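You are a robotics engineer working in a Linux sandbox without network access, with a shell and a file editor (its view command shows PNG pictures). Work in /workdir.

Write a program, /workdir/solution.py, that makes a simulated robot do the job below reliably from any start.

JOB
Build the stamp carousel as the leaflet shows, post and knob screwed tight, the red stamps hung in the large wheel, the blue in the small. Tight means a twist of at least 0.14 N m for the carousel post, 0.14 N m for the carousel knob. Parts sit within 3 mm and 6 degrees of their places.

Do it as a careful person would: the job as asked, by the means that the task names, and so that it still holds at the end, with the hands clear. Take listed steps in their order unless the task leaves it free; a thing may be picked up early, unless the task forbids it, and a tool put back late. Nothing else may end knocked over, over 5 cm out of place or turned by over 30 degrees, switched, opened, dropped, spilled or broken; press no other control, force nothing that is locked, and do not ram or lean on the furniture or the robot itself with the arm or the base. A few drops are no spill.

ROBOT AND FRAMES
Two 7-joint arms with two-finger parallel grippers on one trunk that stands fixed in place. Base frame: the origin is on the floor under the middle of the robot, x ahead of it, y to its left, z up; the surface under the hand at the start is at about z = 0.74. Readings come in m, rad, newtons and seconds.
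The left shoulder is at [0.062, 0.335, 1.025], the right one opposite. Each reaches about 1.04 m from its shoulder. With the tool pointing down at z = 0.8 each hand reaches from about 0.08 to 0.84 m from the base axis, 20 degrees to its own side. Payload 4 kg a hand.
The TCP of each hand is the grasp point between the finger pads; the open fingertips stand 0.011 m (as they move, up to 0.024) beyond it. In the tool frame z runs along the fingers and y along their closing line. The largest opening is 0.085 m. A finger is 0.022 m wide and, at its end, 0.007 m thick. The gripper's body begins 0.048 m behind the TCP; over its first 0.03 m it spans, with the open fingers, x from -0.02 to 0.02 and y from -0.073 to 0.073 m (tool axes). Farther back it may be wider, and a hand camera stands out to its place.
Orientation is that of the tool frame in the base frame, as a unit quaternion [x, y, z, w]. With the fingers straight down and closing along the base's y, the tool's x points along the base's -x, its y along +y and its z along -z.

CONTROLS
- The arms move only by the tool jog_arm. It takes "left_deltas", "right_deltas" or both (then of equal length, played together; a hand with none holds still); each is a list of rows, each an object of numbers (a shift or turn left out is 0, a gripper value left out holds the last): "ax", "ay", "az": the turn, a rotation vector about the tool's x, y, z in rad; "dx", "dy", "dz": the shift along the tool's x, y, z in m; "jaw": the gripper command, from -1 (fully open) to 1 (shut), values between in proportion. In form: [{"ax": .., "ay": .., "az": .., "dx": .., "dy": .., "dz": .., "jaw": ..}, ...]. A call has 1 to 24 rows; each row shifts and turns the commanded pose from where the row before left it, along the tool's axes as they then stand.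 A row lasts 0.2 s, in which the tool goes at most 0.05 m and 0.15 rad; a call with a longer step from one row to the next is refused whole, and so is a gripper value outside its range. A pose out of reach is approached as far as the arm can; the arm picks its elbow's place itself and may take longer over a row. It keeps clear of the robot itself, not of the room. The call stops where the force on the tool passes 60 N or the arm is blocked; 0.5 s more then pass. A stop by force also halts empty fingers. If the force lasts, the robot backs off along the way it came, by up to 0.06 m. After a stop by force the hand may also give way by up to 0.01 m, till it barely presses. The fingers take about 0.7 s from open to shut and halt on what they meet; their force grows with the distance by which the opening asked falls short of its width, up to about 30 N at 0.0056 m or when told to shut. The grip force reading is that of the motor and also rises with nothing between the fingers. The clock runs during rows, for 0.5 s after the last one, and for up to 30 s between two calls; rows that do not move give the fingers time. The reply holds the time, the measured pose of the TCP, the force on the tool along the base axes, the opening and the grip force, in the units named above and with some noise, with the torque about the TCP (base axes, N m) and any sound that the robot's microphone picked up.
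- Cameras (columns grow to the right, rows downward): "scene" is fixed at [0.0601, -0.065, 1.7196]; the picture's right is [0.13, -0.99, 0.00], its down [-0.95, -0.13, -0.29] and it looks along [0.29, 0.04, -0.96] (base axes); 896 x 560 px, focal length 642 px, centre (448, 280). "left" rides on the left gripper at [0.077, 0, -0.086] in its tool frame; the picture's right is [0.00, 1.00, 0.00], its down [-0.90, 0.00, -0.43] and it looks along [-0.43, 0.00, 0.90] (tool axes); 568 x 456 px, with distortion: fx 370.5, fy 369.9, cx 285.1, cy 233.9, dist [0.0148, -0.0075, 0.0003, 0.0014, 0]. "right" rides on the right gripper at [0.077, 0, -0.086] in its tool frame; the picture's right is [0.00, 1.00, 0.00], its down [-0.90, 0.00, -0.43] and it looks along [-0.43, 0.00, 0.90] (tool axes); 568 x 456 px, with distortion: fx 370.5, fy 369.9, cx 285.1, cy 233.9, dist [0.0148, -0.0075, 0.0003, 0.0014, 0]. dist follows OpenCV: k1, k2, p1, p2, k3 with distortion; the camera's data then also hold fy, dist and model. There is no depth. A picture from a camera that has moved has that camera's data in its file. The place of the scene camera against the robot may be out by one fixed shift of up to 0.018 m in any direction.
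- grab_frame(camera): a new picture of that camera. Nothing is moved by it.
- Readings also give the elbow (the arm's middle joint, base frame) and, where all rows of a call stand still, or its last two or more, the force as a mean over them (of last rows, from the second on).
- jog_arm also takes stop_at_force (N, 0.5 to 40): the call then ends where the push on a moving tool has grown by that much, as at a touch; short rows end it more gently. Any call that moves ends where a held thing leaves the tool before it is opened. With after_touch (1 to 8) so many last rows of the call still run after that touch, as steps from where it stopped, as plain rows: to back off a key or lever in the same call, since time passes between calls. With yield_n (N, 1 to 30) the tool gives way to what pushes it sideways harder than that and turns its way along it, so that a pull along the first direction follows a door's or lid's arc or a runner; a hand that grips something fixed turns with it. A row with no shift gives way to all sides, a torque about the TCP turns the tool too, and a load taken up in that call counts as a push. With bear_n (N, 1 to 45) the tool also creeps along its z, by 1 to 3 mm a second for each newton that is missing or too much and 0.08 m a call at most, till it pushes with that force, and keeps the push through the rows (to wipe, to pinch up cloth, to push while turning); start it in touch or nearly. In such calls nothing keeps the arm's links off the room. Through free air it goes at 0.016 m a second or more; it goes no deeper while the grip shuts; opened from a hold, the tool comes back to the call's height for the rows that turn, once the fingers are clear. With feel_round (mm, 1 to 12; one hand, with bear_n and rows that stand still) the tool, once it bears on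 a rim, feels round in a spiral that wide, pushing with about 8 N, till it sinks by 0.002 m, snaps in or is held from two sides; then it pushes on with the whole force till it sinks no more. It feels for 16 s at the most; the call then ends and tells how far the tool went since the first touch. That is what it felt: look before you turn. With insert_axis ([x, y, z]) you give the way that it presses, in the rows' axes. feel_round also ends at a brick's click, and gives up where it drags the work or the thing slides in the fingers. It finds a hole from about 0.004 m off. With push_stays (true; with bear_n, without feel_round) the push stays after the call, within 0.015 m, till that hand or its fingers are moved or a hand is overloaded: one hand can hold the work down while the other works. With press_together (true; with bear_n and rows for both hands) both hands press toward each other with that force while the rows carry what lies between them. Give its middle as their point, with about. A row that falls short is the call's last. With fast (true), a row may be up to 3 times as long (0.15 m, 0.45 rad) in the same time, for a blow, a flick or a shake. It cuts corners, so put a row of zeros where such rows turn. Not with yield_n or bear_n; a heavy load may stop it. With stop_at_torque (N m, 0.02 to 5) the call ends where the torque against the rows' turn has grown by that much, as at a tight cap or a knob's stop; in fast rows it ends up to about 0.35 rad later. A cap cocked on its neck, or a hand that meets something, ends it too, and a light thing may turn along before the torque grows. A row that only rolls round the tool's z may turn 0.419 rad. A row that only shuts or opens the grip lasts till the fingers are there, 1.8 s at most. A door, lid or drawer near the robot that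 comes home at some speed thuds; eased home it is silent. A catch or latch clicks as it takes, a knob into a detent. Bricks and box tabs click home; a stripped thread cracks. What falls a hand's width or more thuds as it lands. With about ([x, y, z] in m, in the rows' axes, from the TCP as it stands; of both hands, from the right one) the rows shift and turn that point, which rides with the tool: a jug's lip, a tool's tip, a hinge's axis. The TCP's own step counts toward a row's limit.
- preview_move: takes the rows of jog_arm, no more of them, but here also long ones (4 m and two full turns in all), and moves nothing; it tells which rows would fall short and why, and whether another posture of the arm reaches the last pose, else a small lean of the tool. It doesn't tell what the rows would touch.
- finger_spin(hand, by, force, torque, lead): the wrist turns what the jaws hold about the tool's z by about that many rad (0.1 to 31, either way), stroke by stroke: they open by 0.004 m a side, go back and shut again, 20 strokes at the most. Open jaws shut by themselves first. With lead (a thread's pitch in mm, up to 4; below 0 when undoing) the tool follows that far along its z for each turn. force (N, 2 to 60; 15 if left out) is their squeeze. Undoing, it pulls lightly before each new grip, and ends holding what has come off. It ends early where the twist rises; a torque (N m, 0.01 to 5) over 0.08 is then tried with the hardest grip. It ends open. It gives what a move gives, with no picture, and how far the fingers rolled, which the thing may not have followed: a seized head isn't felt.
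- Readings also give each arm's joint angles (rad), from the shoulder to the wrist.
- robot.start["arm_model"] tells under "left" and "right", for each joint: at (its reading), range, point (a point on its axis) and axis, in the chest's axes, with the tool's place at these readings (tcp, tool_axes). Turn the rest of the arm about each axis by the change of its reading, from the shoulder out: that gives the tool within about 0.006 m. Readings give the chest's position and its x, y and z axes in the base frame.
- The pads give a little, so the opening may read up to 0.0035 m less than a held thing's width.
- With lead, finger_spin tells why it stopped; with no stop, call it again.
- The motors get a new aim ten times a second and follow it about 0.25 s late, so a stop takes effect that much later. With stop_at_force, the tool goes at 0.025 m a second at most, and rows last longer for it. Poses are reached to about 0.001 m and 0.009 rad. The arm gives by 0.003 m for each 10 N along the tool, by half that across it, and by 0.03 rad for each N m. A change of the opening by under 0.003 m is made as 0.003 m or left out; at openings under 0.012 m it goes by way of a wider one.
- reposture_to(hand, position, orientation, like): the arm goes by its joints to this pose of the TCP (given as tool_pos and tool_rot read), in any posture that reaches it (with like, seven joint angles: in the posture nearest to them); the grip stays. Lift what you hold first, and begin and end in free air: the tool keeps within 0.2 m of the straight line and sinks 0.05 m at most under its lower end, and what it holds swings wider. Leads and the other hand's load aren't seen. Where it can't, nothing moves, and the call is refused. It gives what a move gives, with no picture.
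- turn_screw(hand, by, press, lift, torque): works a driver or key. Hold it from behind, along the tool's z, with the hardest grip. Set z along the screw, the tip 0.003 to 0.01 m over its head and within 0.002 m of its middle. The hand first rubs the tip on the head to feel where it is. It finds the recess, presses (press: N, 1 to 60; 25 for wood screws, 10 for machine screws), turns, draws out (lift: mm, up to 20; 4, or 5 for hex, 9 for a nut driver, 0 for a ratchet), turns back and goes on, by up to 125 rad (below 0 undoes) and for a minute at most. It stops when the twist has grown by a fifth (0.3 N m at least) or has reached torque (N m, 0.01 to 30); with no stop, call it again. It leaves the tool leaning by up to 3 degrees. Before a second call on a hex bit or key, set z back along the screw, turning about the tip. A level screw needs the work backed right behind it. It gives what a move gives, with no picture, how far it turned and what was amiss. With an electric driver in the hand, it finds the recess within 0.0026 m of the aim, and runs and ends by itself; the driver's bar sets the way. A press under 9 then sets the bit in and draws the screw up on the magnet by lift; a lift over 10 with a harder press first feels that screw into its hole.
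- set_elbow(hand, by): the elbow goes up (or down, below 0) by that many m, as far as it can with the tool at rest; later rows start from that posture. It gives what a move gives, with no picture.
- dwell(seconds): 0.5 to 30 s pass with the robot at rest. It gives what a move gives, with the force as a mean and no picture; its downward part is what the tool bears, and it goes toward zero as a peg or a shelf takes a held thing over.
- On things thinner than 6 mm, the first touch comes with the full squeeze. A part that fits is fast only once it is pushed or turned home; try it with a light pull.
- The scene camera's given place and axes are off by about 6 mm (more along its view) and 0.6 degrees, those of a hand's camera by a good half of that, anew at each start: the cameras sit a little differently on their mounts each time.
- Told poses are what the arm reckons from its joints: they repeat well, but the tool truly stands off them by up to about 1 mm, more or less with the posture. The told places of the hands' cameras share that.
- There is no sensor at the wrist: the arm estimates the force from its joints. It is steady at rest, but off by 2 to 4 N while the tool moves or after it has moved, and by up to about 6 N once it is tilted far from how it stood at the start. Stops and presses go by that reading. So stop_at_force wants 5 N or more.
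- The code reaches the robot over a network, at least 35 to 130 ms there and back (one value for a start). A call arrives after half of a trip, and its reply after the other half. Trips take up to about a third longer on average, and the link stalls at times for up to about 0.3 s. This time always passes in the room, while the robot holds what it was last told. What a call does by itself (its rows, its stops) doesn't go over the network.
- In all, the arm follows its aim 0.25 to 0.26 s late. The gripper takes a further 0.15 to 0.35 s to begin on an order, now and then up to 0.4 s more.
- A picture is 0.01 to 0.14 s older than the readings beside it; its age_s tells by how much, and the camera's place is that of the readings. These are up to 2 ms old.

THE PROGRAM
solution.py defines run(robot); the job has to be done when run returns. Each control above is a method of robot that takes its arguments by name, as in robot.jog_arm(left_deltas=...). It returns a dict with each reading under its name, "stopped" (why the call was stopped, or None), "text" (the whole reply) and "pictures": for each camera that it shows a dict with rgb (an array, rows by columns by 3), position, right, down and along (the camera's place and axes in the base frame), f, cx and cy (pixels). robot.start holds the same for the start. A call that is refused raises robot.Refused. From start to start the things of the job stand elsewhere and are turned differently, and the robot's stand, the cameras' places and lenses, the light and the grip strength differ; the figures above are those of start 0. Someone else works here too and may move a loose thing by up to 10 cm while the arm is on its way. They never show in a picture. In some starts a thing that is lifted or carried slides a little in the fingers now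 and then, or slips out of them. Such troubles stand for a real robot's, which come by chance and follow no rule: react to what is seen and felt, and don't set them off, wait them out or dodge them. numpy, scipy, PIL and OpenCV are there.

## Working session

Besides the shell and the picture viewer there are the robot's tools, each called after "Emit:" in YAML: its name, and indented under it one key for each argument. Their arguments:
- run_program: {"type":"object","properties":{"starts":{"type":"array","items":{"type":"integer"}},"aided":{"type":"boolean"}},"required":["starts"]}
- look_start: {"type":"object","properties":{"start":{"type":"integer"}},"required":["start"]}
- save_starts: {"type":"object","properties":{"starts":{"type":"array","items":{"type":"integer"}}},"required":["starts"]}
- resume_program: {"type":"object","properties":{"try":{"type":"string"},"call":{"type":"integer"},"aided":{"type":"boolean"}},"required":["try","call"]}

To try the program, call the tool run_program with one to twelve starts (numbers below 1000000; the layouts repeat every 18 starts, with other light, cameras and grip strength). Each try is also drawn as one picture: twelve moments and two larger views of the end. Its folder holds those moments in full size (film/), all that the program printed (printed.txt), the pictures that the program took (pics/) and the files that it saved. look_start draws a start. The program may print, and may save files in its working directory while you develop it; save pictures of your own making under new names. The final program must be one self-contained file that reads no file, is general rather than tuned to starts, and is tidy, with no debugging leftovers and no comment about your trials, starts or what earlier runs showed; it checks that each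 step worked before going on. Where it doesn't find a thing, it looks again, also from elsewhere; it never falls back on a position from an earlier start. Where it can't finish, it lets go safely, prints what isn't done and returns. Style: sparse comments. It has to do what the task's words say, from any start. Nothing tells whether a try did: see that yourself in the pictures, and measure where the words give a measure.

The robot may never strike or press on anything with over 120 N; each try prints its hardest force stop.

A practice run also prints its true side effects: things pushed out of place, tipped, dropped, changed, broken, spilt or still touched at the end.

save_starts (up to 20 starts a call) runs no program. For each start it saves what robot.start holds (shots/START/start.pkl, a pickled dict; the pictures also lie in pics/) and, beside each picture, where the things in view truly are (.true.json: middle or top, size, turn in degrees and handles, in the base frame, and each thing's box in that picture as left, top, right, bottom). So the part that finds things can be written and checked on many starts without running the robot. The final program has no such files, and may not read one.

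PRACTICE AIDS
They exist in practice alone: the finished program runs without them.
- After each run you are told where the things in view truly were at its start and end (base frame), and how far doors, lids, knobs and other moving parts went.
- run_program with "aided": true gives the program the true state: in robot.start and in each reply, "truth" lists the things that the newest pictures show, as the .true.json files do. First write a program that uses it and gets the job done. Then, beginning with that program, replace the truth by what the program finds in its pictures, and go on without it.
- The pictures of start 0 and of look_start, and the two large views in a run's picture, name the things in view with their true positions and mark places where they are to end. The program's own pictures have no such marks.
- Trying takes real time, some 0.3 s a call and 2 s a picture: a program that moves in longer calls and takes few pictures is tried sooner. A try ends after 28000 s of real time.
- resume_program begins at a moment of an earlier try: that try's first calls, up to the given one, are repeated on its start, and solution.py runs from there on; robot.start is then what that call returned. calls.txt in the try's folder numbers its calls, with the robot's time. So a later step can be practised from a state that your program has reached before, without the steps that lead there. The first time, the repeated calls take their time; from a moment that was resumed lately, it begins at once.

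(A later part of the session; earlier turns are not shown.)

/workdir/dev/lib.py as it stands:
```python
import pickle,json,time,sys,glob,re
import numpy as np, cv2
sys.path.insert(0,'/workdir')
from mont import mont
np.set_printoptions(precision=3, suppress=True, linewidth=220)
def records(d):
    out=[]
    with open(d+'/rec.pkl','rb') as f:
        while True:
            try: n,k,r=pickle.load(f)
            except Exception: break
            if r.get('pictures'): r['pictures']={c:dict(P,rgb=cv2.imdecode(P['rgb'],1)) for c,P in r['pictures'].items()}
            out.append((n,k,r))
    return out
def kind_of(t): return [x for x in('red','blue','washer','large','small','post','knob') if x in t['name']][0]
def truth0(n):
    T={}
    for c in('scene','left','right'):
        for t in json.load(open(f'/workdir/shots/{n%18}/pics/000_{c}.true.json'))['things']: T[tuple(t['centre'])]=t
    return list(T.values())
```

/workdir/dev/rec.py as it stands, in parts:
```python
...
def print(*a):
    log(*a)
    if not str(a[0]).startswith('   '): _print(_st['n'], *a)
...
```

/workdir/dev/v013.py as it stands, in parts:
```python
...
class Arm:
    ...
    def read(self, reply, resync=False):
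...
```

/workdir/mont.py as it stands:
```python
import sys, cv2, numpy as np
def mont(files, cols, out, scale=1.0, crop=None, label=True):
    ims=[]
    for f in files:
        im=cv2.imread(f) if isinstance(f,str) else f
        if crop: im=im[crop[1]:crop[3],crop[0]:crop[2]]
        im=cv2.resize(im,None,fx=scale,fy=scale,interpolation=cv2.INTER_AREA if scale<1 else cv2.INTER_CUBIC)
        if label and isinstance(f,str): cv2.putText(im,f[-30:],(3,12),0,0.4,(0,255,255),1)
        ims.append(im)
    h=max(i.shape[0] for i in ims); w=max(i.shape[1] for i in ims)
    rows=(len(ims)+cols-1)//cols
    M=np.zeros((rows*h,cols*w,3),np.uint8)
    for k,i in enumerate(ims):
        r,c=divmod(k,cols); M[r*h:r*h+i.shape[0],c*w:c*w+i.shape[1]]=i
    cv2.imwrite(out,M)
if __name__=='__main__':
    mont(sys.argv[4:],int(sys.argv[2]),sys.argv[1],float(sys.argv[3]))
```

Emit:
run_program:
  starts: [9,25,5,18]
  aided: true

```text
start 9: the program ran to its end; ended at 1074 s after 480 calls; force stops 0; side effects: none; picture: runs/013_start9/film.png
truly, at the start (base frame, m): brass washer middle [0.488, -0.135, 0.759], turned -90.0 degrees; large wheel middle [0.521, 0.22, 0.76], turned -90.0 degrees; red knob stamp middle [0.404, 0.366, 0.752], turned -158.0 degrees; red knob stamp middle [0.338, 0.215, 0.78], turned -90.0 degrees; red knob stamp middle [0.578, 0.107, 0.78], turned 145.0 degrees; red knob stamp middle [0.315, 0.351, 0.771], turned 153.0 degrees; red knob stamp middle [0.313, 0.074, 0.78], turned 151.0 degrees; red knob stamp middle [0.642, -0.026, 0.766], turned 21.0 degrees; brass washer middle [0.428, -0.135, 0.759], turned -90.0 degrees; small wheel middle [0.544, -0.215, 0.76], turned 178.0 degrees; blue knob stamp middle [0.442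, -0.176, 0.78], turned -171.0 degrees; blue knob stamp middle [0.46, -0.089, 0.78], turned 112.0 degrees; blue knob stamp middle [0.351, -0.032, 0.78], turned -79.0 degrees; blue knob stamp middle [0.311, -0.073, 0.78], turned 93.0 degrees; carousel post middle [0.563, -0.13, 0.806], turned 90.0 degrees; carousel knob middle [0.355, 0.127, 0.765], turned 122.0 degrees
truly, at the end (base frame, m): large wheel middle [0.473, 0.01, 0.845], turned -83.0 degrees; red knob stamp middle [0.418, 0.033, 0.826], turned -172.0 degrees; red knob stamp middle [0.425, -0.025, 0.826], turned -41.0 degrees; red knob stamp middle [0.521, 0.045, 0.826], turned 92.0 degrees; red knob stamp middle [0.466, 0.069, 0.826], turned 174.0 degrees; red knob stamp middle [0.479, -0.049, 0.826], turned 123.0 degrees; small wheel middle [0.473, 0.01, 0.948], turned 177.0 degrees; blue knob stamp middle [0.471, -0.026, 0.929], turned -174.0 degrees; blue knob stamp middle [0.436, 0.013, 0.929], turned 110.0 degrees; blue knob stamp middle [0.475, 0.048, 0.929], turned -61.0 degrees; blue knob stamp middle [0.511, 0.008, 0.929], turned 26.0 degrees; carousel knob middle [0.473, 0.01, 0.977], turned 174.0 degrees; folded yellow t-shirt middle [0.463, -0.435, 0.771], turned -89.0 degrees; folded yellow t-shirt middle [0.473, -0.43, 0.75], turned -91.0 degrees
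83 Trouble: things have moved.
479 The carousel is built.
real 1796 cpu 59

start 25: the program ran to its end; ended at 866 s after 624 calls; force stops 0; side effects: none; picture: runs/013_start25/film.png
truly, at the start (base frame, m): brass washer middle [0.488, -0.035, 0.759], turned -90.0 degrees; large wheel middle [0.521, 0.32, 0.76], turned -90.0 degrees; red knob stamp middle [0.405, 0.352, 0.78], turned -116.0 degrees; red knob stamp middle [0.377, 0.265, 0.78], turned -17.0 degrees; red knob stamp middle [0.505, 0.027, 0.78], turned -90.0 degrees; red knob stamp middle [0.341, 0.443, 0.771], turned -134.0 degrees; red knob stamp middle [0.35, 0.133, 0.78], turned 12.0 degrees; red knob stamp middle [0.316, 0.223, 0.78], turned 160.0 degrees; brass washer middle [0.428, -0.035, 0.759], turned -90.0 degrees; small wheel middle [0.533, -0.125, 0.76], turned -90.0 degrees; blue knob stamp middle [0.368, 0.053, 0.78], turned 135.0 degrees; blue knob stamp middle [0.312, 0.055, 0.78], turned 93.0 degrees; blue knob stamp middle [0.335, -0.04, 0.78], turned 128.0 degrees; blue knob stamp middle [0.403, -0.155, 0.78], turned -90.0 degrees; carousel post middle [0.563, -0.03, 0.806], turned 90.0 degrees; carousel knob middle [0.305, -0.177, 0.765], turned -12.0 degrees
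truly, at the end (base frame, m): brass washer middle [0.488, -0.035, 0.759], turned -90.0 degrees; large wheel middle [0.473, 0.11, 0.845], turned -90.0 degrees; red knob stamp middle [0.422, 0.139, 0.826], turned -69.0 degrees; red knob stamp middle [0.525, 0.14, 0.826], turned -150.0 degrees; red knob stamp middle [0.393, -0.091, 0.78], turned -102.0 degrees; red knob stamp middle [0.473, 0.169, 0.826], turned -134.0 degrees; red knob stamp middle [0.525, 0.079, 0.826], turned -43.0 degrees; red knob stamp middle [0.473, 0.049, 0.826], turned 0.0 degrees; small wheel middle [0.533, -0.125, 0.76], turned -90.0 degrees; blue knob stamp middle [0.368, 0.053, 0.78], turned 135.0 degrees; blue knob stamp middle [0.312, 0.055, 0.78], turned 93.0 degrees; blue knob stamp middle [0.335, -0.04, 0.78], turned 128.0 degrees; blue knob stamp middle [0.403, -0.155, 0.78], turned -90.0 degrees; carousel post middle [0.563, -0.03, 0.806], turned 90.0 degrees; carousel knob middle [0.305, -0.177, 0.765], turned -12.0 degrees; folded yellow t-shirt middle [0.463, -0.335, 0.771], turned -89.0 degrees
193 Trouble: no free slot can be reached.
228 Trouble: no free slot can be reached.
263 Trouble: no free slot can be reached.
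298 Trouble: no free slot can be reached.
333 Trouble: no free slot can be reached.
368 Trouble: no free slot can be reached.
403 Trouble: no free slot can be reached.
438 Trouble: no free slot can be reached.
473 Trouble: no free slot can be reached.
508 Trouble: no free slot can be reached.
543 Trouble: no free slot can be reached.
578 Trouble: no free slot can be reached.
614 Trouble: no free slot can be reached.
614 Stopped: the red stamp could not be put in place. Not done: red stamps, post, washer, small wheel, blue stamps, knob, the last check.
real 1305 cpu 53

start 5: the program ran to its end; ended at 1039 s after 434 calls; force stops 0; side effects: none; picture: runs/013_start5/film.png
truly, at the start (base frame, m): brass washer middle [0.488, -0.035, 0.759], turned -90.0 degrees; large wheel middle [0.513, 0.276, 0.76], turned -174.0 degrees; red knob stamp middle [0.41, 0.446, 0.771], turned 23.0 degrees; red knob stamp middle [0.338, 0.315, 0.78], turned -90.0 degrees; red knob stamp middle [0.393, 0.279, 0.78], turned 44.0 degrees; red knob stamp middle [0.346, 0.407, 0.78], turned -153.0 degrees; red knob stamp middle [0.32, 0.082, 0.78], turned 94.0 degrees; red knob stamp middle [0.638, 0.128, 0.752], turned -86.0 degrees; brass washer middle [0.428, -0.035, 0.759], turned -90.0 degrees; small wheel middle [0.533, -0.125, 0.76], turned -90.0 degrees; blue knob stamp middle [0.3, -0.203, 0.771], turned -4.0 degrees; blue knob stamp middle [0.313, -0.035, 0.78], turned -76.0 degrees; blue knob stamp middle [0.386, 0.048, 0.78], turned -21.0 degrees; blue knob stamp middle [0.307, -0.139, 0.78], turned -11.0 degrees; carousel post middle [0.563, -0.03, 0.806], turned 90.0 degrees; carousel knob middle [0.381, -0.03, 0.765], turned 98.0 degrees
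truly, at the end (base frame, m): large wheel middle [0.473, 0.111, 0.845], turned 149.0 degrees; red knob stamp middle [0.423, 0.142, 0.826], turned 51.0 degrees; red knob stamp middle [0.421, 0.082, 0.826], turned -32.0 degrees; red knob stamp middle [0.527, 0.14, 0.826], turned -2.0 degrees; red knob stamp middle [0.475, 0.17, 0.826], turned -124.0 degrees; red knob stamp middle [0.473, 0.052, 0.826], turned -98.0 degrees; red knob stamp middle [0.524, 0.08, 0.826], turned 138.0 degrees; small wheel middle [0.473, 0.111, 0.948], turned -89.0 degrees; blue knob stamp middle [0.472, 0.074, 0.929], turned -17.0 degrees; blue knob stamp middle [0.436, 0.111, 0.929], turned 0.0 degrees; blue knob stamp middle [0.472, 0.148, 0.929], turned -21.0 degrees; blue knob stamp middle [0.51, 0.111, 0.929], turned -59.0 degrees; carousel post middle [0.473, 0.111, 0.914], turned 77.0 degrees; carousel knob middle [0.473, 0.111, 0.977], turned 99.0 degrees; folded yellow t-shirt middle [0.463, -0.335, 0.771], turned -89.0 degrees; folded yellow t-shirt middle [0.473, -0.33, 0.75], turned -91.0 degrees
433 The carousel is built.
real 1721 cpu 74

start 18: the program ran to its end; ended at 1064 s after 457 calls; force stops 0; side effects: none; picture: runs/013_start18/film.png
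truly, at the start (base frame, m): brass washer middle [0.438, -0.185, 0.759], turned -90.0 degrees; large wheel middle [0.471, 0.17, 0.76], turned -90.0 degrees; red knob stamp middle [0.322, 0.313, 0.752], turned 22.0 degrees; red knob stamp middle [0.314, 0.008, 0.78], turned -167.0 degrees; red knob stamp middle [0.261, 0.113, 0.78], turned 114.0 degrees; red knob stamp middle [0.394, 0.294, 0.771], turned -115.0 degrees; red knob stamp middle [0.264, 0.197, 0.78], turned -103.0 degrees; red knob stamp middle [0.276, -0.061, 0.78], turned -23.0 degrees; brass washer middle [0.378, -0.185, 0.759], turned -90.0 degrees; small wheel middle [0.453, -0.285, 0.76], turned 1.0 degrees; blue knob stamp middle [0.602, -0.144, 0.751], turned 88.0 degrees; blue knob stamp middle [0.309, -0.218, 0.78], turned 13.0 degrees; blue knob stamp middle [0.287, -0.15, 0.78], turned -148.0 degrees; blue knob stamp middle [0.535, -0.056, 0.78], turned -12.0 degrees; carousel post middle [0.513, -0.18, 0.806], turned 90.0 degrees; carousel knob middle [0.521, 0.06, 0.765], turned 170.0 degrees
truly, at the end (base frame, m): large wheel middle [0.424, -0.039, 0.845], turned -90.0 degrees; red knob stamp middle [0.371, -0.07, 0.826], turned 86.0 degrees; red knob stamp middle [0.373, -0.009, 0.826], turned -167.0 degrees; red knob stamp middle [0.424, -0.098, 0.826], turned -167.0 degrees; red knob stamp middle [0.424, 0.02, 0.826], turned -100.0 degrees; red knob stamp middle [0.476, -0.011, 0.826], turned -179.0 degrees; small wheel middle [0.424, -0.039, 0.948], turned 0.0 degrees; blue knob stamp middle [0.424, -0.002, 0.929], turned 118.0 degrees; blue knob stamp middle [0.424, -0.077, 0.929], turned 13.0 degrees; blue knob stamp middle [0.387, -0.04, 0.929], turned -146.0 degrees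; blue knob stamp middle [0.461, -0.039, 0.929], turned 34.0 degrees; carousel post middle [0.423, -0.039, 0.914], turned 85.0 degrees; carousel knob middle [0.423, -0.039, 0.977], turned 166.0 degrees; folded yellow t-shirt middle [0.413, -0.485, 0.771], turned -89.0 degrees; folded yellow t-shirt middle [0.423, -0.481, 0.75], turned -91.0 degrees
456 The carousel is built.
real 1776 cpu 69
```

```bash
cd /workdir; grep -v '   try' runs/013_start25/log.txt | cut -c1-190 | grep -v -e sight -e '   slot' | awk '$1>40 && $1<270'
```

```text
  42   64 pick red right [ 0.504  0.026  0.819 -3.403  0.   ] room 0.0225 157
  47   69    grip 0.0215 [-0.487 -0.    70.099] [-0.055 -0.348 -0.001] 0.83
  51   74    hold [-0.021 -0.02  -0.   ] 0.0 [0.81 0.81 0.81 0.81 0.09 0.81 0.81] 0.51
  53   78 set down red right [ 0.433 -0.091  0.819 -3.142  0.   ] [ 0.433 -0.091  0.749] 0.21404879495795986
  58   84 pick washer right [ 0.427 -0.036  0.778 -2.094  0.   ] room 0.01 14
  63   90    grip 0.0281 [ 0.429 -0.    21.897] [-0.059 -0.217 -0.001] 0.78
  68   98    hold [ 0.062  0.02  -0.   ] -0.0 [0.8  0.82 0.82 0.14 0.14 0.83 0.83] 0.6
  68   98    track base [0.412 0.135] 0.0 0.78 0.95
  69  100 mount washer right [ 0.473  0.11   0.895 -0.776 -0.   ] off [ 0.066 -0.229]
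  72  109    lowered -0.49733339172142177 [0.0, -0.7, 0.6]
  75  111    mounted [ 0.162 -0.517  0.   ] 0.61 0.8
  76  117       short right [ 0.38 -0.5   1.08 -1.9   0.  ] [-2.   0.5  0. ] [0.4, 0.9, 0.7] 
  79  120    track base [0.12 0.38] 0.0 0.79 0.95
  81  123 pick large left [0.52  0.32  0.78  1.309 0.   ] room 0.03 22
  86  129    grip 0.03 [-0.433  0.    31.799] [ 0.039  0.13  -0.   ] 0.81
  90  136    hold [-0.007 -0.025  0.   ] -0.0 [0.78 0.81 0.81 0.32 0.24 0.81 0.81] 0.49
  91  138 mount large left [0.473 0.11  0.905 1.31  0.001] off [ 0.091 -0.127]
  94  147       short left [0.473 0.11  0.862 1.31  0.001] [0.203 0.036 8.201] [-0.7, 1.3, -0.2] stopped in row 6 (left hand): the force on the tool changed by as much as w
  94  147    lowered 4.400416813449937 [-0.7, 1.3, -0.2]
  95  164       | the left tool went since the first touch: [0.0, -0.0005, -0.0002]
  95  164    felt [0.473 0.109 0.87 ] [2.7, 1.0, 6.2]
  96  166    eased [0.473 0.109 0.87 ] [3.0, 0.7, 6.2]
  98  169       short left [0.473 0.109 0.863 1.307 0.002] [ 0.    -0.2    5.301] [1.8, 0.7, -1.4] stopped in row 7 (left hand): the force on the tool changed by as much as w
  98  169    lowered 2.5002447869224564 [1.8, 0.7, -1.4]
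 101  172    mounted [ 0.171 -0.721  0.   ] 0.8 0.78
 103  175 pick red left [0.341 0.444 0.81  1.571 0.   ] room 0.03 22
 108  179    grip 0.0221 [-0.517  0.    70.099] [-0.231  0.262 -0.001] 0.77
 113  188    hold [-0.039  0.096 -0.   ] 0.0 [0.81 0.82 0.82 0.2  0.17 0.83 0.8 ] 0.53
 113  188    track large [-0.188 -0.623] 31.5 0.82 0.47
 115  194 hang red 1 left [0.471 0.169 0.865 1.597 0.003] off [ 0.699 -0.315  0.1  ] [1.4, -0.3, -1.1]
 118  196    track large [0.38  0.176] 31.4 0.83 0.61
 118  196    hung [ 0.553 -1.232  0.   ] 0.72 0.6
 120  199 pick red left [0.404 0.352 0.819 1.833 0.   ] room 0.03 22
 125  203    grip 0.0221 [-1.806 -0.    70.896] [-0.125  0.613 -0.   ] 0.8
 129  210    hold [-0.065 -0.115 -0.   ] 0.0 [0.75 0.77 0.75 0.75 0.16 0.77 0.76] 0.51
 129  210    track large [-0.16  -0.378] 31.7 0.82 0.39
 131  215 hang red 2 left [0.422 0.137 0.866 2.647 0.003] off [ 0.407 -0.341  1.101] [2.0, 0.7, -1.3]
 134  218    track large [ 0.334 -0.234] 31.6 0.76 0.53
 134  218    hung [ 1.098 -0.205  0.   ] 0.73 0.57
 136  221 pick red left [0.376 0.265 0.819 2.88  0.   ] room 0.0285 22
 141  225    grip 0.0221 [-1.335  0.    71.   ] [-0.019 -0.127  0.   ] 0.81
 146  235    hold [-0.027  0.009  0.   ] 0.0 [0.77 0.78 0.77 0.18 0.21 0.78 0.78] 0.52
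 146  235    track large [0.243 0.186] 31.9 0.74 0.41
 148  240 hang red 0 left [0.523 0.14  0.866 0.557 0.   ] off [ 0.322 -0.981  0.7  ] [-0.7, -0.2, 0.3]
 151  243    track large [-0.449 -0.666] 31.2 0.75 0.48
 151  243    hung [-0.406  0.196  0.   ] 0.74 0.59
 153  246 pick red left [0.314 0.223 0.819 0.785 0.   ] room 0.03 22
 158  250    grip 0.0221 [-0.028  0.    71.497] [-0.285  0.532 -0.002] 0.8
 163  264    hold [0.048 0.01  0.   ] 0.0 [0.8  0.8  0.8  0.8  0.12 0.8  0.8 ] 0.52
 163  264    track large [-0.497  0.056] 30.4 0.61 0.41
 165  269 hang red 4 left [0.473 0.049 0.866 4.27  0.002] off [ 0.08  -1.287  1.105] [2.4, 0.3, -0.5]
 168  272    track large [0.589 0.796] 30.3 0.84 0.5
 168  272    hung [-0.554 -1.131  0.   ] 0.74 0.57
 170  274 pick red left [0.349 0.133 0.819 3.665 0.   ] room 0.009 10
 175  279    grip 0.0221 [-0.345  0.    72.   ] [-0.239 -0.218  0.   ] 0.77
 180  292    hold [-0.231 -0.092 -0.   ] 0.0 [0.8  0.82 0.82 0.82 0.14 0.82 0.82] 0.49
 182  297 hang red 5 left [0.526 0.079 0.867 2.623 0.   ] off [-0.739 -0.213  1.105] [-0.8, -0.2, -0.6]
 185  299    track large [ 0.01  -0.082] 30.3 0.36 0.04
 185  299    hung [ 0.12  -1.466  0.   ] 0.78 0.59
 187  303 pick red left [ 0.433 -0.091  0.819  2.88   0.   ] room 0.0235 22
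 192  307    grip 0.0215 [ 0.325 -0.    71.498] [-0.115 -0.21   0.   ] 0.82
 193  309 Trouble: no free slot can be reached.
 196  315       short left [ 0.392 -0.091  0.85   2.618 -0.006] [-0.466 -0.503  2.102] [1.2, 2.6, -2.0] 
 197  315    hold [-0.014  0.039 -0.   ] -0.0 [0.82 0.81 0.81 0.81 0.15 0.81 0.81] 0.51
 199  319 set down red left [ 0.392 -0.092  0.821  2.622 -0.009] [ 0.392 -0.091  0.749] 0.36651874386433714
 202  322 search 0 [] None
 220  342    track large [-0.086 -0.074] 30.4 0.89 2.52
 222  346 pick red left [ 0.392 -0.091  0.819  3.665  0.   ] room 0.021 23
 227  351    grip 0.0215 [-0.134 -0.    69.998] [-0.225 -0.643 -0.003] 0.77
 228  352 Trouble: no free slot can be reached.
 232  359    hold [0.039 0.01  0.   ] -0.0 [0.78 0.78 0.77 0.77 0.2  0.78 0.78] 0.49
 234  363 set down red left [ 0.392 -0.092  0.82   3.142  0.005] [ 0.393 -0.091  0.75 ] 0.04090075198386508
 237  366 search 0 [] None
 255  387    track large [-0.162 -0.145] 30.4 0.88 2.53
 257  391 pick red left [ 0.393 -0.091  0.819  3.403  0.   ] room 0.0216 23
 262  395    grip 0.0221 [-0.919  0.    70.398] [-0.013 -0.002 -0.   ] 0.8
 263  397 Trouble: no free slot can be reached.
 267  403    hold [0.054 0.01  0.   ] 0.0 [0.82 0.83 0.83 0.83 0.69 0.83 0.83] 0.52
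 269  407 set down red left [ 0.393 -0.091  0.819  3.142  0.004] [ 0.393 -0.091  0.75 ] 0.24574759614256175
```

```bash
cd /workdir && for s in 9 5 18; do echo == $s; grep -v '   try' runs/013_start$s/log.txt | cut -c1-170 | grep -e inspected -e 'set down' -e Trouble -e lowered -e felt -e spun -e 'no way' -e cannot -e refresh -e search -e 'mount ' -e 'the force'; done
```

```text
== 9
  50   69 inspected red [ 0.615 -0.027  0.752] [0.893 0.017 0.45 ] 63.27356397719704 0.8401593121602698
  64   98 set down red right [ 0.34  -0.221  0.778 -3.665 -0.318] [ 0.328 -0.215  0.764] 93.19587959206879
  77  112 inspected red [0.405 0.336 0.754] [-0.045  0.997 -0.07 ] 93.99406527388756 0.8137822075507798
  83  127 Trouble: things have moved.
  84  130 search 0 [] [0.403 0.387 0.75 ]
  94  142    refresh red [0.404 0.33  0.754] [1.243 4.684 0.   ] 0.32 0.69 2.59
 104  152 inspected red [ 0.329 -0.214  0.763] [ 0.854 -0.516 -0.062] 93.55419600952196 0.8780884421824562
 118  178 set down red right [ 0.434 -0.267  0.81  -1.571  0.829] [ 0.434 -0.249  0.748] 0.24566862263954511
 131  192 inspected red [0.405 0.335 0.756] [-0.049  0.996 -0.071] 94.08725171397461 0.8054760993740064
 134  196    refresh large [0.522 0.221 0.749] [-3.573 -0.782  0.   ] 0.33 0.86 1.0
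 134  196    refresh red [0.338 0.216 0.749] [-2.763 -0.082  0.   ] 0.33 0.81 1.0
 144  213 set down red left [ 0.402  0.257  0.808  2.094 -0.842] [0.394 0.269 0.751] 0.1523010538223609
 160  237 set down blue left [ 0.373 -0.09   0.819  2.094 -0.005] [ 0.373 -0.09   0.749] 0.2652959956453394
 176  258 mount washer left [ 0.474  0.009  0.893  0.934 -0.004] off [ 0.157 -0.294]
 178  264       short left [ 0.474  0.009  0.85   0.934 -0.004] [-1.074  0.196 23.201] [-0.3, -0.6, -1.4] stopped in row 4 (left hand): the force on the tool changed by a
 178  264    lowered 24.19898742016069 [-0.3, -0.6, -1.4]
 179  268    felt [0.473 0.011 0.847] [-0.9, -0.2, 0.5]
 180  270    lowered -2.2018709705666772 [-1.2, 0.2, 0.5]
 199  293 mount large left [ 0.474  0.011  0.903  1.055 -0.001] off [-0.145 -0.005]
 200  298       short left [ 0.474  0.011  0.883  1.055 -0.001] [-0.997 -0.599  4.198] [-1.4, 0.4, 0.1] stopped in row 22 (left hand): the force on the tool changed by as
 200  298    lowered 22.74908155100508 [-1.4, 0.4, 0.1]
 201  302    felt [0.473 0.011 0.866] [-0.6, 0.1, 1.0]
 203  304    lowered 1.448366534338219 [-1.7, 0.9, 6.0]
 321  485 mount post right [ 0.473  0.011  0.947 -1.905  0.002] off [ 0.055 -0.23 ]
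 323  490    lowered -0.2914183895991185 [-3.0, -3.2, 2.1]
 324  540    spun 12.566 5 [0.474 0.01  0.932] 0.0381 None
 325  607    spun 11.903 6 [0.473 0.01  0.929] 0.0378 the twist at the wrist rose to the torque asked for
 326  620    spun 0.506 2 [0.474 0.01  0.928] 0.0378 None
 327  627    spun 0.506 1 [0.473 0.01  0.929] 0.0378 None
 345  655 mount washer right [ 0.473  0.01   0.996 -0.906 -0.003] off [0.215 0.213]
 348  664    lowered -0.9997940227186586 [1.4, -1.6, 2.0]
 369  691 mount small right [ 0.474  0.009  1.006 -1.018 -0.001] off [-0.185 -0.32 ]
 372  700    lowered -0.7014622699088591 [0.0, -2.2, -0.2]
 460  839 mount knob left [0.472 0.011 1.02  1.935 0.001] off [ 0.452 -0.491]
 462  842    lowered 0.5198893144267025 [-1.2, -0.7, 5.3]
 463  902    spun 12.566 6 [0.473 0.01  1.01 ] 0.0422 None
 464  962    spun 12.566 6 [0.473 0.011 1.009] 0.0432 None
 465 1030    spun 12.235 7 [0.473 0.01  1.008] 0.0432 the twist at the wrist rose to the torque asked for
 466 1043    spun 0.017 2 [0.473 0.01  1.008] 0.0419 the twist at the wrist rose to the torque asked for
 467 1054    spun 0.035 2 [0.473 0.01  1.009] 0.0419 the twist at the wrist rose to the torque asked for
== 5
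  51   76 inspected red [0.608 0.125 0.754] [ 0.994  0.093 -0.065] 93.72760466428674 0.7820767736484774
  66  134 set down red left [0.435 0.203 0.78  0.524 0.215] [0.44  0.205 0.763] 93.18311329428579
  78  142 inspected red [0.44  0.206 0.764] [-0.858 -0.509 -0.068] 93.9117008713994 0.8390968449880553
  92  173 set down red right [ 0.426 -0.117  0.808 -3.665 -0.842] [ 0.413 -0.109  0.75 ] 0.18371361809212783
 108  196 set down blue right [ 0.353  0.03   0.82  -2.618  0.005] [0.353 0.031 0.75 ] 0.16230579476827298
 129  223 mount washer right [ 0.473  0.11   0.894 -0.776  0.005] off [0.597 0.151]
 132  232    lowered 0.10342564486143235 [-0.3, -2.8, 3.4]
 152  261 mount large left [ 0.473  0.11   0.907  0.683 -0.003] off [-0.147  0.35 ]
 155  270    lowered 0.8663291928425743 [-1.2, 0.7, 4.0]
 273  446 mount post right [ 0.473  0.111  0.946 -1.778  0.003] off [-0.072  0.013]
 275  450    lowered -0.098321789864797 [-2.0, -2.5, 0.0]
 276  499    spun 12.566 5 [0.472 0.111 0.932] 0.0384 None
 277  559    spun 12.566 5 [0.473 0.111 0.93 ] 0.0384 None
 278  580    spun 0.035 2 [0.473 0.111 0.93 ] 0.0375 the twist at the wrist rose to the torque asked for
 279  592    spun 0.035 2 [0.473 0.111 0.93 ] 0.0375 the twist at the wrist rose to the torque asked for
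 280  604    spun 0.017 2 [0.473 0.111 0.93 ] 0.0381 the twist at the wrist rose to the torque asked for
 301  633 mount washer right [ 0.475  0.11   0.993 -0.777  0.   ] off [ 0.137 -0.432]
 304  641    lowered -1.0224629369663951 [-0.6, -0.6, -0.2]
 325  668 mount small right [ 0.474  0.11   1.006 -0.787  0.001] off [-0.13  -0.142]
 328  676    lowered -0.6012875639279658 [-1.2, -1.1, 1.4]
 414  813 mount knob left [0.473 0.11  1.016 2.101 0.006] off [ 0.222 -0.207]
 416  817    lowered 0.39837273432219433 [1.4, 1.4, 4.9]
 417  867    spun 12.566 5 [0.473 0.111 1.008] 0.044 None
 418  927    spun 12.566 5 [0.473 0.111 1.006] 0.0437 None
 419  996    spun 11.903 6 [0.472 0.111 1.004] 0.0423 the twist at the wrist rose to the torque asked for
 420 1008    spun 0.035 2 [0.473 0.111 1.004] 0.0437 the twist at the wrist rose to the torque asked for
 421 1020    spun 0.017 2 [0.473 0.111 1.005] 0.0423 the twist at the wrist rose to the torque asked for
== 18
  50   74 inspected red [0.324 0.282 0.755] [-0.046  0.997 -0.068] 93.89591237908544 0.8302217395096348
  63   95 set down red left [ 0.342  0.184  0.807  1.571 -0.841] [0.342 0.199 0.75 ] 0.29691299229488655
  75  106 inspected blue [ 0.571 -0.144  0.752] [ 1.    -0.001 -0.015] 90.86375426933871 0.8465625495475625
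  90  154 set down blue right [ 0.319  0.112  0.778 -3.665  0.198] [0.315 0.115 0.761] 91.06149690977624
 103  168 inspected blue [0.315 0.115 0.763] [ 0.867 -0.498 -0.037] 92.13354433722014 0.8306613926026373
 116  190 set down blue right [ 0.329  0.087  0.809 -0.524 -0.805] [0.342 0.08  0.75 ] 0.6610478394020337
 119  193    refresh washer [ 0.436 -0.185  0.757] [ 2.143 -2.371  0.   ] 0.35 0.43 0.56
 132  213 set down blue right [ 0.522 -0.141  0.819 -2.094 -0.   ] [ 0.522 -0.14   0.749] 0.3628294019673277
 153  241 mount washer right [ 0.423 -0.04   0.893 -0.921  0.004] off [0.351 0.109]
 156  250    lowered -1.597036182510947 [-0.6, -4.9, 4.3]
 175  280 mount large left [ 0.424 -0.04   0.904  0.788  0.002] off [0.266 0.054]
 178  289    lowered 1.0052292036721866 [-0.7, 1.8, 5.1]
 294  469 mount post right [ 0.422 -0.04   0.947 -1.922  0.001] off [0.353 0.002]
 296  474    lowered 0.20331966781916844 [-0.8, -5.4, 3.2]
 297  525    spun 12.566 5 [ 0.422 -0.039  0.934] 0.0381 None
 298  593    spun 11.921 6 [ 0.422 -0.039  0.932] 0.0381 the twist at the wrist rose to the torque asked for
 299  606    spun 0.506 2 [ 0.422 -0.039  0.932] 0.0381 None
 300  612    spun 0.506 1 [ 0.422 -0.039  0.932] 0.0381 None
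 320  645 mount washer right [ 0.423 -0.039  0.996 -0.92   0.002] off [0.098 0.352]
 323  654    lowered -0.6008917468980357 [0.4, 0.2, 0.9]
 345  683 mount small right [ 0.424 -0.04   1.006 -1.07  -0.003] off [-0.111  0.281]
 348  691    lowered -0.9000791370078476 [1.0, 1.6, 0.0]
 436  829 mount knob right [ 0.424 -0.04   1.017 -1.921  0.001] off [ 0.154 -0.132]
 438  833    lowered 0.303772435254257 [-0.9, -0.4, 3.9]
 439  882    spun 12.566 5 [ 0.422 -0.04   1.008] 0.0442 None
 440  945    spun 12.566 5 [ 0.422 -0.039  1.006] 0.0435 None
 441 1015    spun 11.921 6 [ 0.422 -0.039  1.005] 0.0435 the twist at the wrist rose to the torque asked for
 442 1027    spun 0.035 2 [ 0.422 -0.039  1.006] 0.0435 the twist at the wrist rose to the torque asked for
 443 1040    spun 0.017 2 [ 0.422 -0.039  1.006] 0.0422 the twist at the wrist rose to the torque asked for
```

```bash
cd /workdir && python - <<'E'
exec(open('dev/lib.py').read())
for d,a,b in (('runs/013_start9',315,345),('runs/013_start18',290,320),('runs/013_start5',270,300)):
    R=records(d); print(d, sorted({t['name'] for n,k,r in R for t in (r.get('truth') or [])}))
    for i in range(a,b):
        n,k,r=R[i]
        if n=='grab_frame': print('  ',i,[(t['name'],t['centre'],t['yaw']) for t in r['truth'] if any(x in t['name'] for x in('post','large','foot'))])
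        if n=='finger_spin': print('  ',i,k,r['time'],r['right_force'],r['right_torque'],r['right_grasp_force'],r['fingers rolled'],r['strokes'],r['stopped'])
    print([ (r['right_grasp_force'],r['left_grasp_force']) for n,k,r in R if n=='jog_arm' and any(row.get('jaw')==1 for key in k if 'deltas' in key for row in k[key])][:40:4])
E
```

```text
runs/013_start9 ['blue knob stamp', 'brass washer', 'carousel knob', 'carousel post', 'large wheel', 'red knob stamp', 'small wheel']
   315 [('large wheel', [0.473, 0.01, 0.845], -83.0), ('carousel post', [0.564, -0.13, 0.806], 90.0)]
   319 [('large wheel', [0.473, 0.01, 0.845], -83.0), ('carousel post', [0.474, 0.012, 0.947], 86.0)]
   324 {'hand': 'right', 'by': 12.566370614359172, 'force': 15, 'torque': 0.2, 'lead': np.float64(1.25)} 540.4 [0.0, -1.2, 1.5] [0.08, 0.0, -0.07] 0.0 12.566 5 None
   325 {'hand': 'right', 'by': 12.566370614359172, 'force': 15, 'torque': 0.2, 'lead': np.float64(1.25)} 606.9 [0.7, -2.3, -0.4] [0.26, -0.03, -0.1] 0.0 11.903 6 the twist at the wrist rose to the torque asked for
   326 {'hand': 'right', 'by': 0.5, 'force': 15, 'torque': 0.3, 'lead': np.float64(1.25)} 620.4 [1.2, -1.7, -0.2] [0.14, 0.18, 0.05] 0.1 0.506 2 None
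   327 {'hand': 'right', 'by': 0.5, 'force': 15, 'torque': 0.3, 'lead': np.float64(1.25)} 626.6 [0.5, -2.1, 0.4] [0.23, 0.03, 0.04] 0.1 0.506 1 None
   330 [('large wheel', [0.473, 0.01, 0.845], -83.0), ('carousel post', [0.473, 0.01, 0.914], 86.0)]
   334 [('large wheel', [0.473, 0.01, 0.845], -83.0), ('carousel post', [0.473, 0.01, 0.914], 86.0)]
   336 [('large wheel', [0.473, 0.01, 0.845], -83.0), ('carousel post', [0.473, 0.01, 0.914], 86.0)]
   338 [('large wheel', [0.473, 0.01, 0.845], -83.0), ('carousel post', [0.473, 0.01, 0.914], 86.0)]
   343 [('large wheel', [0.473, 0.01, 0.845], -83.0), ('carousel post', [0.473, 0.01, 0.914], 86.0)]
[(23.3, 0.1), (0.1, 23.9), (0.1, 23.4), (24.0, 0.1), (24.0, 0.1)]
runs/013_start18 ['blue knob stamp', 'brass washer', 'carousel board', 'carousel foot', 'carousel knob', 'carousel post', 'folded yellow t-shirt', 'large wheel', 'red knob stamp', 'small wheel', 'stamp carousel leaflet']
   293 [('large wheel', [0.423, -0.04, 0.845], -90.0), ('carousel post', [0.425, -0.039, 0.947], 85.0)]
   297 {'hand': 'right', 'by': 12.566370614359172, 'force': 15, 'torque': 0.2, 'lead': np.float64(1.25)} 524.7 [0.2, -1.3, -0.7] [0.22, 0.01, -0.07] 0.1 12.566 5 None
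   298 {'hand': 'right', 'by': 12.566370614359172, 'force': 15, 'torque': 0.2, 'lead': np.float64(1.25)} 592.8 [-0.2, -2.3, 0.0] [0.39, 0.07, -0.05] 0.2 11.921 6 the twist at the wrist rose to the torque asked for
   299 {'hand': 'right', 'by': 0.5, 'force': 15, 'torque': 0.3, 'lead': np.float64(1.25)} 606.3 [0.7, -0.6, -1.3] [0.04, 0.16, 0.05] 0.1 0.506 2 None
   300 {'hand': 'right', 'by': 0.5, 'force': 15, 'torque': 0.3, 'lead': np.float64(1.25)} 612.4 [0.6, -1.2, -1.1] [0.35, -0.06, 0.0] 0.0 0.506 1 None
   303 [('large wheel', [0.423, -0.039, 0.845], -90.0), ('carousel post', [0.423, -0.039, 0.914], 84.0)]
   306 [('large wheel', [0.423, -0.039, 0.845], -90.0), ('carousel post', [0.423, -0.039, 0.914], 84.0)]
   308 [('large wheel', [0.423, -0.039, 0.845], -90.0), ('carousel post', [0.423, -0.039, 0.914], 84.0)]
   310 [('large wheel', [0.423, -0.039, 0.845], -90.0), ('carousel post', [0.423, -0.039, 0.914], 84.0)]
   315 [('large wheel', [0.423, -0.039, 0.845], -90.0), ('carousel post', [0.423, -0.039, 0.914], 84.0)]
[(0.0, 24.8), (24.9, 0.0), (0.1, 24.6), (25.2, 0.0), (24.9, 0.1)]
runs/013_start5 ['blue knob stamp', 'brass washer', 'carousel knob', 'carousel post', 'large wheel', 'red knob stamp', 'small wheel']
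   271 [('large wheel', [0.473, 0.11, 0.845], 149.0), ('carousel post', [0.475, 0.112, 0.947], 78.0)]
   276 {'hand': 'right', 'by': 12.566370614359172, 'force': 15, 'torque': 0.2, 'lead': np.float64(1.25)} 499.2 [-0.4, 1.3, 0.2] [-0.29, -0.03, 0.05] 0.1 12.566 5 None
   277 {'hand': 'right', 'by': 12.566370614359172, 'force': 15, 'torque': 0.2, 'lead': np.float64(1.25)} 558.7 [0.3, -0.1, 0.5] [0.04, 0.08, 0.01] 0.0 12.566 5 None
   278 {'hand': 'right', 'by': 12.566370614359172, 'force': 15, 'torque': 0.2, 'lead': np.float64(1.25)} 579.9 [-0.7, 0.3, -2.1] [-0.07, 0.01, 0.05] 0.1 0.035 2 the twist at the wrist rose to the torque asked for
   279 {'hand': 'right', 'by': 0.5, 'force': 15, 'torque': 0.3, 'lead': np.float64(1.25)} 592.1 [0.9, 0.0, -0.5] [-0.05, 0.04, -0.21] 0.0 0.035 2 the twist at the wrist rose to the torque asked for
   280 {'hand': 'right', 'by': 0.5, 'force': 15, 'torque': 0.3, 'lead': np.float64(1.25)} 603.5 [-1.1, 1.1, -0.1] [-0.2, 0.04, -0.1] 0.1 0.017 2 the twist at the wrist rose to the torque asked for
   283 [('large wheel', [0.473, 0.111, 0.845], 149.0), ('carousel post', [0.473, 0.111, 0.914], 77.0)]
   286 [('large wheel', [0.473, 0.111, 0.845], 149.0), ('carousel post', [0.473, 0.111, 0.914], 77.0)]
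   288 [('large wheel', [0.473, 0.111, 0.845], 149.0), ('carousel post', [0.473, 0.111, 0.914], 77.0)]
   290 [('large wheel', [0.473, 0.111, 0.845], 149.0), ('carousel post', [0.473, 0.111, 0.914], 77.0)]
   295 [('large wheel', [0.473, 0.111, 0.845], 149.0), ('carousel post', [0.473, 0.111, 0.914], 77.0)]
[(0.0, 32.4), (0.1, 33.0), (0.0, 32.4), (33.1, 0.2), (0.0, 33.3)]
```

```bash
cd /workdir && for s in 9 5 18; do echo == $s; grep -v '   try' runs/013_start$s/log.txt | cut -c1-170 | awk '$1>=40 && $1<150' | grep -e eye -e pick -e sight -e grip -e hold -e 'set down' -e short | head -42; done
```

```text
== 9
  40   49 eye left [-3.841 -2.037 -3.002  4.001 -4.983  2.445] base [473.129  10.333 749.   ]
  40   49 eye right [-1.185 -3.539  1.231 -5.053 -3.015 -4.757] base [473.572   9.865 749.   ]
  52   76 pick red right [ 0.62  -0.027  0.772 -3.123  0.2  ] room 0.0133 16
  53   76    sight [-0.362  0.635  0.   ] 0.76 1.0
  55   81    sight [-0.409 -0.154  0.   ] 0.88 1.0
  57   82    grip 0.0275 [-9.188 -0.    19.176] [0.064 0.747 0.013] 0.83
  62   94    hold [0.009 0.285 0.   ] 0.0 [0.84 0.84 0.84 0.3  0.17 0.85 0.83] 1.0
  64   98 set down red right [ 0.34  -0.221  0.778 -3.665 -0.318] [ 0.328 -0.215  0.764] 93.19587959206879
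  67  100    sight [1.011 0.318 0.   ] 0.83 1.0
  80  122 pick red left [ 0.402  0.395  0.766  4.757 -0.8  ] room 0.03 47
  81  122    sight [-1.472 -0.734  0.   ] 0.84 1.0
  83  127    sight [ 0.638 -4.391  0.   ] 0.75 1.0
 107  161 pick red right [ 0.38  -0.245  0.775 -3.685 -0.8  ] room 0.0107 49
 108  161    sight [-0.6    0.752  0.   ] 0.82 1.0
 110  165    sight [-2.142  1.395  0.   ] 0.74 1.0
 112  167    grip 0.0218 [-33.523  -0.     53.6  ] [-0.964 -0.623  0.999] 0.49
 116  175    hold [0.079 0.301 0.   ] 0.0 [0.65 0.66 0.66 0.65 0.64 0.75 0.76] 0.54
 118  178 set down red right [ 0.434 -0.267  0.81  -1.571  0.829] [ 0.434 -0.249  0.748] 0.24566862263954511
 121  181    sight [ 0.089 -1.117  0.   ] 0.78 1.0
 122  185       short right [ 0.38 -0.5   1.08 -1.9   0.  ] [ 1.9 -0.5  1.2] [0.2, -0.9, 0.9] 
 133  196 pick red left [0.402 0.394 0.767 1.62  0.8  ] room 0.03 47
 134  196    sight [-1.45   0.437  0.   ] 0.69 1.0
 136  201    sight [0.237 0.014 0.   ] 0.72 1.0
 138  202    grip 0.0218 [32.976  0.    49.655] [ 0.371 -0.018  0.382] 0.68
 142  209    hold [ 0.019 -0.024  0.   ] 0.0 [0.67 0.67 0.29 0.16 0.13 0.72 0.32] 0.5
 144  213 set down red left [ 0.402  0.257  0.808  2.094 -0.842] [0.394 0.269 0.751] 0.1523010538223609
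 147  215    sight [-1.832  3.478  0.   ] 0.81 1.0
 149  225 pick blue left [ 0.46  -0.09   0.819  2.094  0.   ] room 0.03 181
== 5
  41   57 eye left [ 4.025 -1.86   1.768  3.089 -0.072  0.494] base [472.931 109.892 749.   ]
  41   57 eye right [ 1.056 -4.023  0.668  3.856  5.919 -0.398] base [473.008 110.485 749.   ]
  54   87 pick red left [0.614 0.126 0.77  3.235 0.2  ] room 0.0288 15
  55   87    sight [-0.706 -0.646  0.   ] 0.74 1.0
  57   92    sight [-0.522 -0.256  0.   ] 0.84 1.0
  59   93    grip 0.0277 [-8.708 -0.    15.861] [ 0.147 -0.044  0.03 ] 0.86
  64  130    hold [ 0.041 -0.104  0.   ] 0.0 [0.9  0.9  0.9  0.9  0.9  0.91 0.9 ] 1.0
  66  134 set down red left [0.435 0.203 0.78  0.524 0.215] [0.44  0.205 0.763] 93.18311329428579
  69  137    sight [-0.177  0.28   0.   ] 0.87 1.0
  81  156 pick red right [ 0.389  0.176  0.775 -2.606  0.8  ] room 0.0119 52
  82  156    sight [ 0.094 -0.095  0.   ] 0.84 1.0
  84  160    sight [-0.071  0.086  0.   ] 0.88 1.0
  86  161    grip 0.0216 [33.335  0.    50.049] [-0.139  0.005 -0.142] 0.85
  87  163       short right [ 0.389  0.175  0.805 -2.606  0.8  ] [ 1.163 -1.233 -1.383] [0.8, -0.6, -2.5] 
  90  169    hold [ 0.042 -0.021  0.   ] 0.0 [0.82 0.83 0.4  0.27 0.1  0.82 0.45] 0.49
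  92  173 set down red right [ 0.426 -0.117  0.808 -3.665 -0.842] [ 0.413 -0.109  0.75 ] 0.18371361809212783
  95  176    sight [-0.813  0.162  0.   ] 0.85 1.0
  97  184 pick blue right [ 0.386  0.048  0.819 -2.618  0.   ] room 0.0253 210
  98  184    sight [-0.349 -0.47   0.   ] 0.86 1.0
 100  187    sight [0.151 0.007 0.   ] 0.87 1.0
 102  188    grip 0.0221 [ 0.072  0.    70.399] [-0.205  0.262 -0.002] 0.78
 106  192    hold [ 0.021  0.132 -0.   ] -0.0 [0.79 0.8  0.8  0.79 0.67 0.8  0.8 ] 0.51
 108  196 set down blue right [ 0.353  0.03   0.82  -2.618  0.005] [0.353 0.031 0.75 ] 0.16230579476827298
 111  198    sight [ 0.179 -0.189  0.   ] 0.83 1.0
 113  201 pick washer right [ 0.428 -0.035  0.778 -2.618  0.   ] room 0.01 9
 114  201    sight [ 0.232 -0.496  0.   ] 0.64 1.0
 116  205    sight [-0.793  0.053  0.   ] 0.81 1.0
 118  206    grip 0.028 [-0.774  0.    20.895] [-0.318  0.061 -0.002] 0.77
 123  216    hold [0.058 0.041 0.   ] 0.0 [0.78 0.8  0.8  0.18 0.18 0.82 0.82] 0.61
 136  240       short right [ 0.38 -0.5   1.08 -1.9   0.  ] [-1.  -0.5 -2.1] [-1.3, 0.8, -0.1] 
 141  246 pick large left [0.513 0.277 0.78  1.309 0.   ] room 0.03 23
 142  246    sight [-0.151 -1.149  0.   ] 0.83 0.81
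 144  250    sight [-0.112 -0.252  0.   ] 0.8 0.52
 146  252    grip 0.0297 [-0.049 -0.    32.8  ] [-0.003  0.107  0.   ] 0.81
== 18
  40   50 eye left [-1.195  2.153  1.762  0.607 -2.377  3.74 ] base [423.37  -40.312 749.   ]
  40   50 eye right [-2.371  1.129 -1.111  4.021 -1.771  7.796] base [421.889 -40.001 749.   ]
  52   78 pick red left [0.321 0.341 0.767 1.617 0.8  ] room 0.03 33
  53   78    sight [-0.218  0.921  0.   ] 0.69 1.0
  55   83    sight [ 0.093 -0.047  0.   ] 0.69 1.0
  57   84    grip 0.0218 [33.127 -0.    50.631] [ 0.151 -0.035  0.154] 0.7
  61   92    hold [-0.133  0.073 -0.   ] 0.0 [0.78 0.78 0.37 0.38 0.14 0.81 0.42] 0.51
  63   95 set down red left [ 0.342  0.184  0.807  1.571 -0.841] [0.342 0.199 0.75 ] 0.29691299229488655
  66   98    sight [0.145 1.533 0.   ] 0.88 1.0
  78  117 pick blue right [ 0.577 -0.144  0.769 -3.142  0.2  ] room 0.0106 12
  79  117    sight [-1.702  0.841  0.   ] 0.74 1.0
  81  121    sight [0.29  0.165 0.   ] 0.86 1.0
  83  123    grip 0.0237 [-8.282 -0.    14.448] [ 0.366 -0.413  0.076] 0.88
  88  150    hold [-0.02   0.115  0.   ] -0.0 [0.91 0.91 0.91 0.91 0.91 0.92 0.92] 1.0
  90  154 set down blue right [ 0.319  0.112  0.778 -3.665  0.198] [0.315 0.115 0.761] 91.06149690977624
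  93  156    sight [-0.822 -0.164  0.   ] 0.88 1.0
  99  166       short right [ 0.359  0.14   0.88  -0.045  0.   ] [ 1.532  0.385 -1.4  ] [-0.8, -1.6, 0.7] 
 105  174 pick blue right [ 0.366  0.085  0.776 -0.521  0.8  ] room 0.0121 51
 106  174    sight [ 0.282 -0.105  0.   ] 0.8 1.0
 108  178    sight [-0.009  0.328  0.   ] 0.82 1.0
 110  180    grip 0.0218 [32.437  0.    51.731] [0.012 0.108 0.013] 0.74
 114  186    hold [-0.355 -0.224 -0.   ] 0.0 [0.81 0.81 0.42 0.42 0.16 0.83 0.43] 0.49
 116  190 set down blue right [ 0.329  0.087  0.809 -0.524 -0.805] [0.342 0.08  0.75 ] 0.6610478394020337
 119  193    sight [ 2.001 -1.003  0.   ] 0.86 1.0
 121  200 pick blue right [ 0.534 -0.056  0.819 -1.571  0.   ] room 0.03 179
 122  200    sight [-0.385  0.053  0.   ] 0.83 1.0
 124  203    sight [-0.281 -0.029  0.   ] 0.85 1.0
 126  205    grip 0.0218 [-0.248 -0.    70.5  ] [-0.099 -0.528 -0.004] 0.79
 130  209    hold [-0.032  0.089 -0.   ] 0.0 [0.8  0.81 0.81 0.81 0.09 0.81 0.81] 0.49
 132  213 set down blue right [ 0.522 -0.141  0.819 -2.094 -0.   ] [ 0.522 -0.14   0.749] 0.3628294019673277
 135  216    sight [ 0.289 -0.239  0.   ] 0.79 1.0
 137  219 pick washer right [ 0.436 -0.185  0.778 -2.094  0.   ] room 0.0093 12
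 138  219    sight [-0.13   0.416  0.   ] 0.69 1.0
 140  223    sight [0.215 0.367 0.   ] 0.78 1.0
 142  225    grip 0.0282 [-0.34  -0.    20.302] [-0.238 -0.532 -0.004] 0.72
 147  233    hold [-0.01   0.285  0.   ] 0.0 [0.72 0.71 0.71 0.13 0.12 0.73 0.73] 0.63
```

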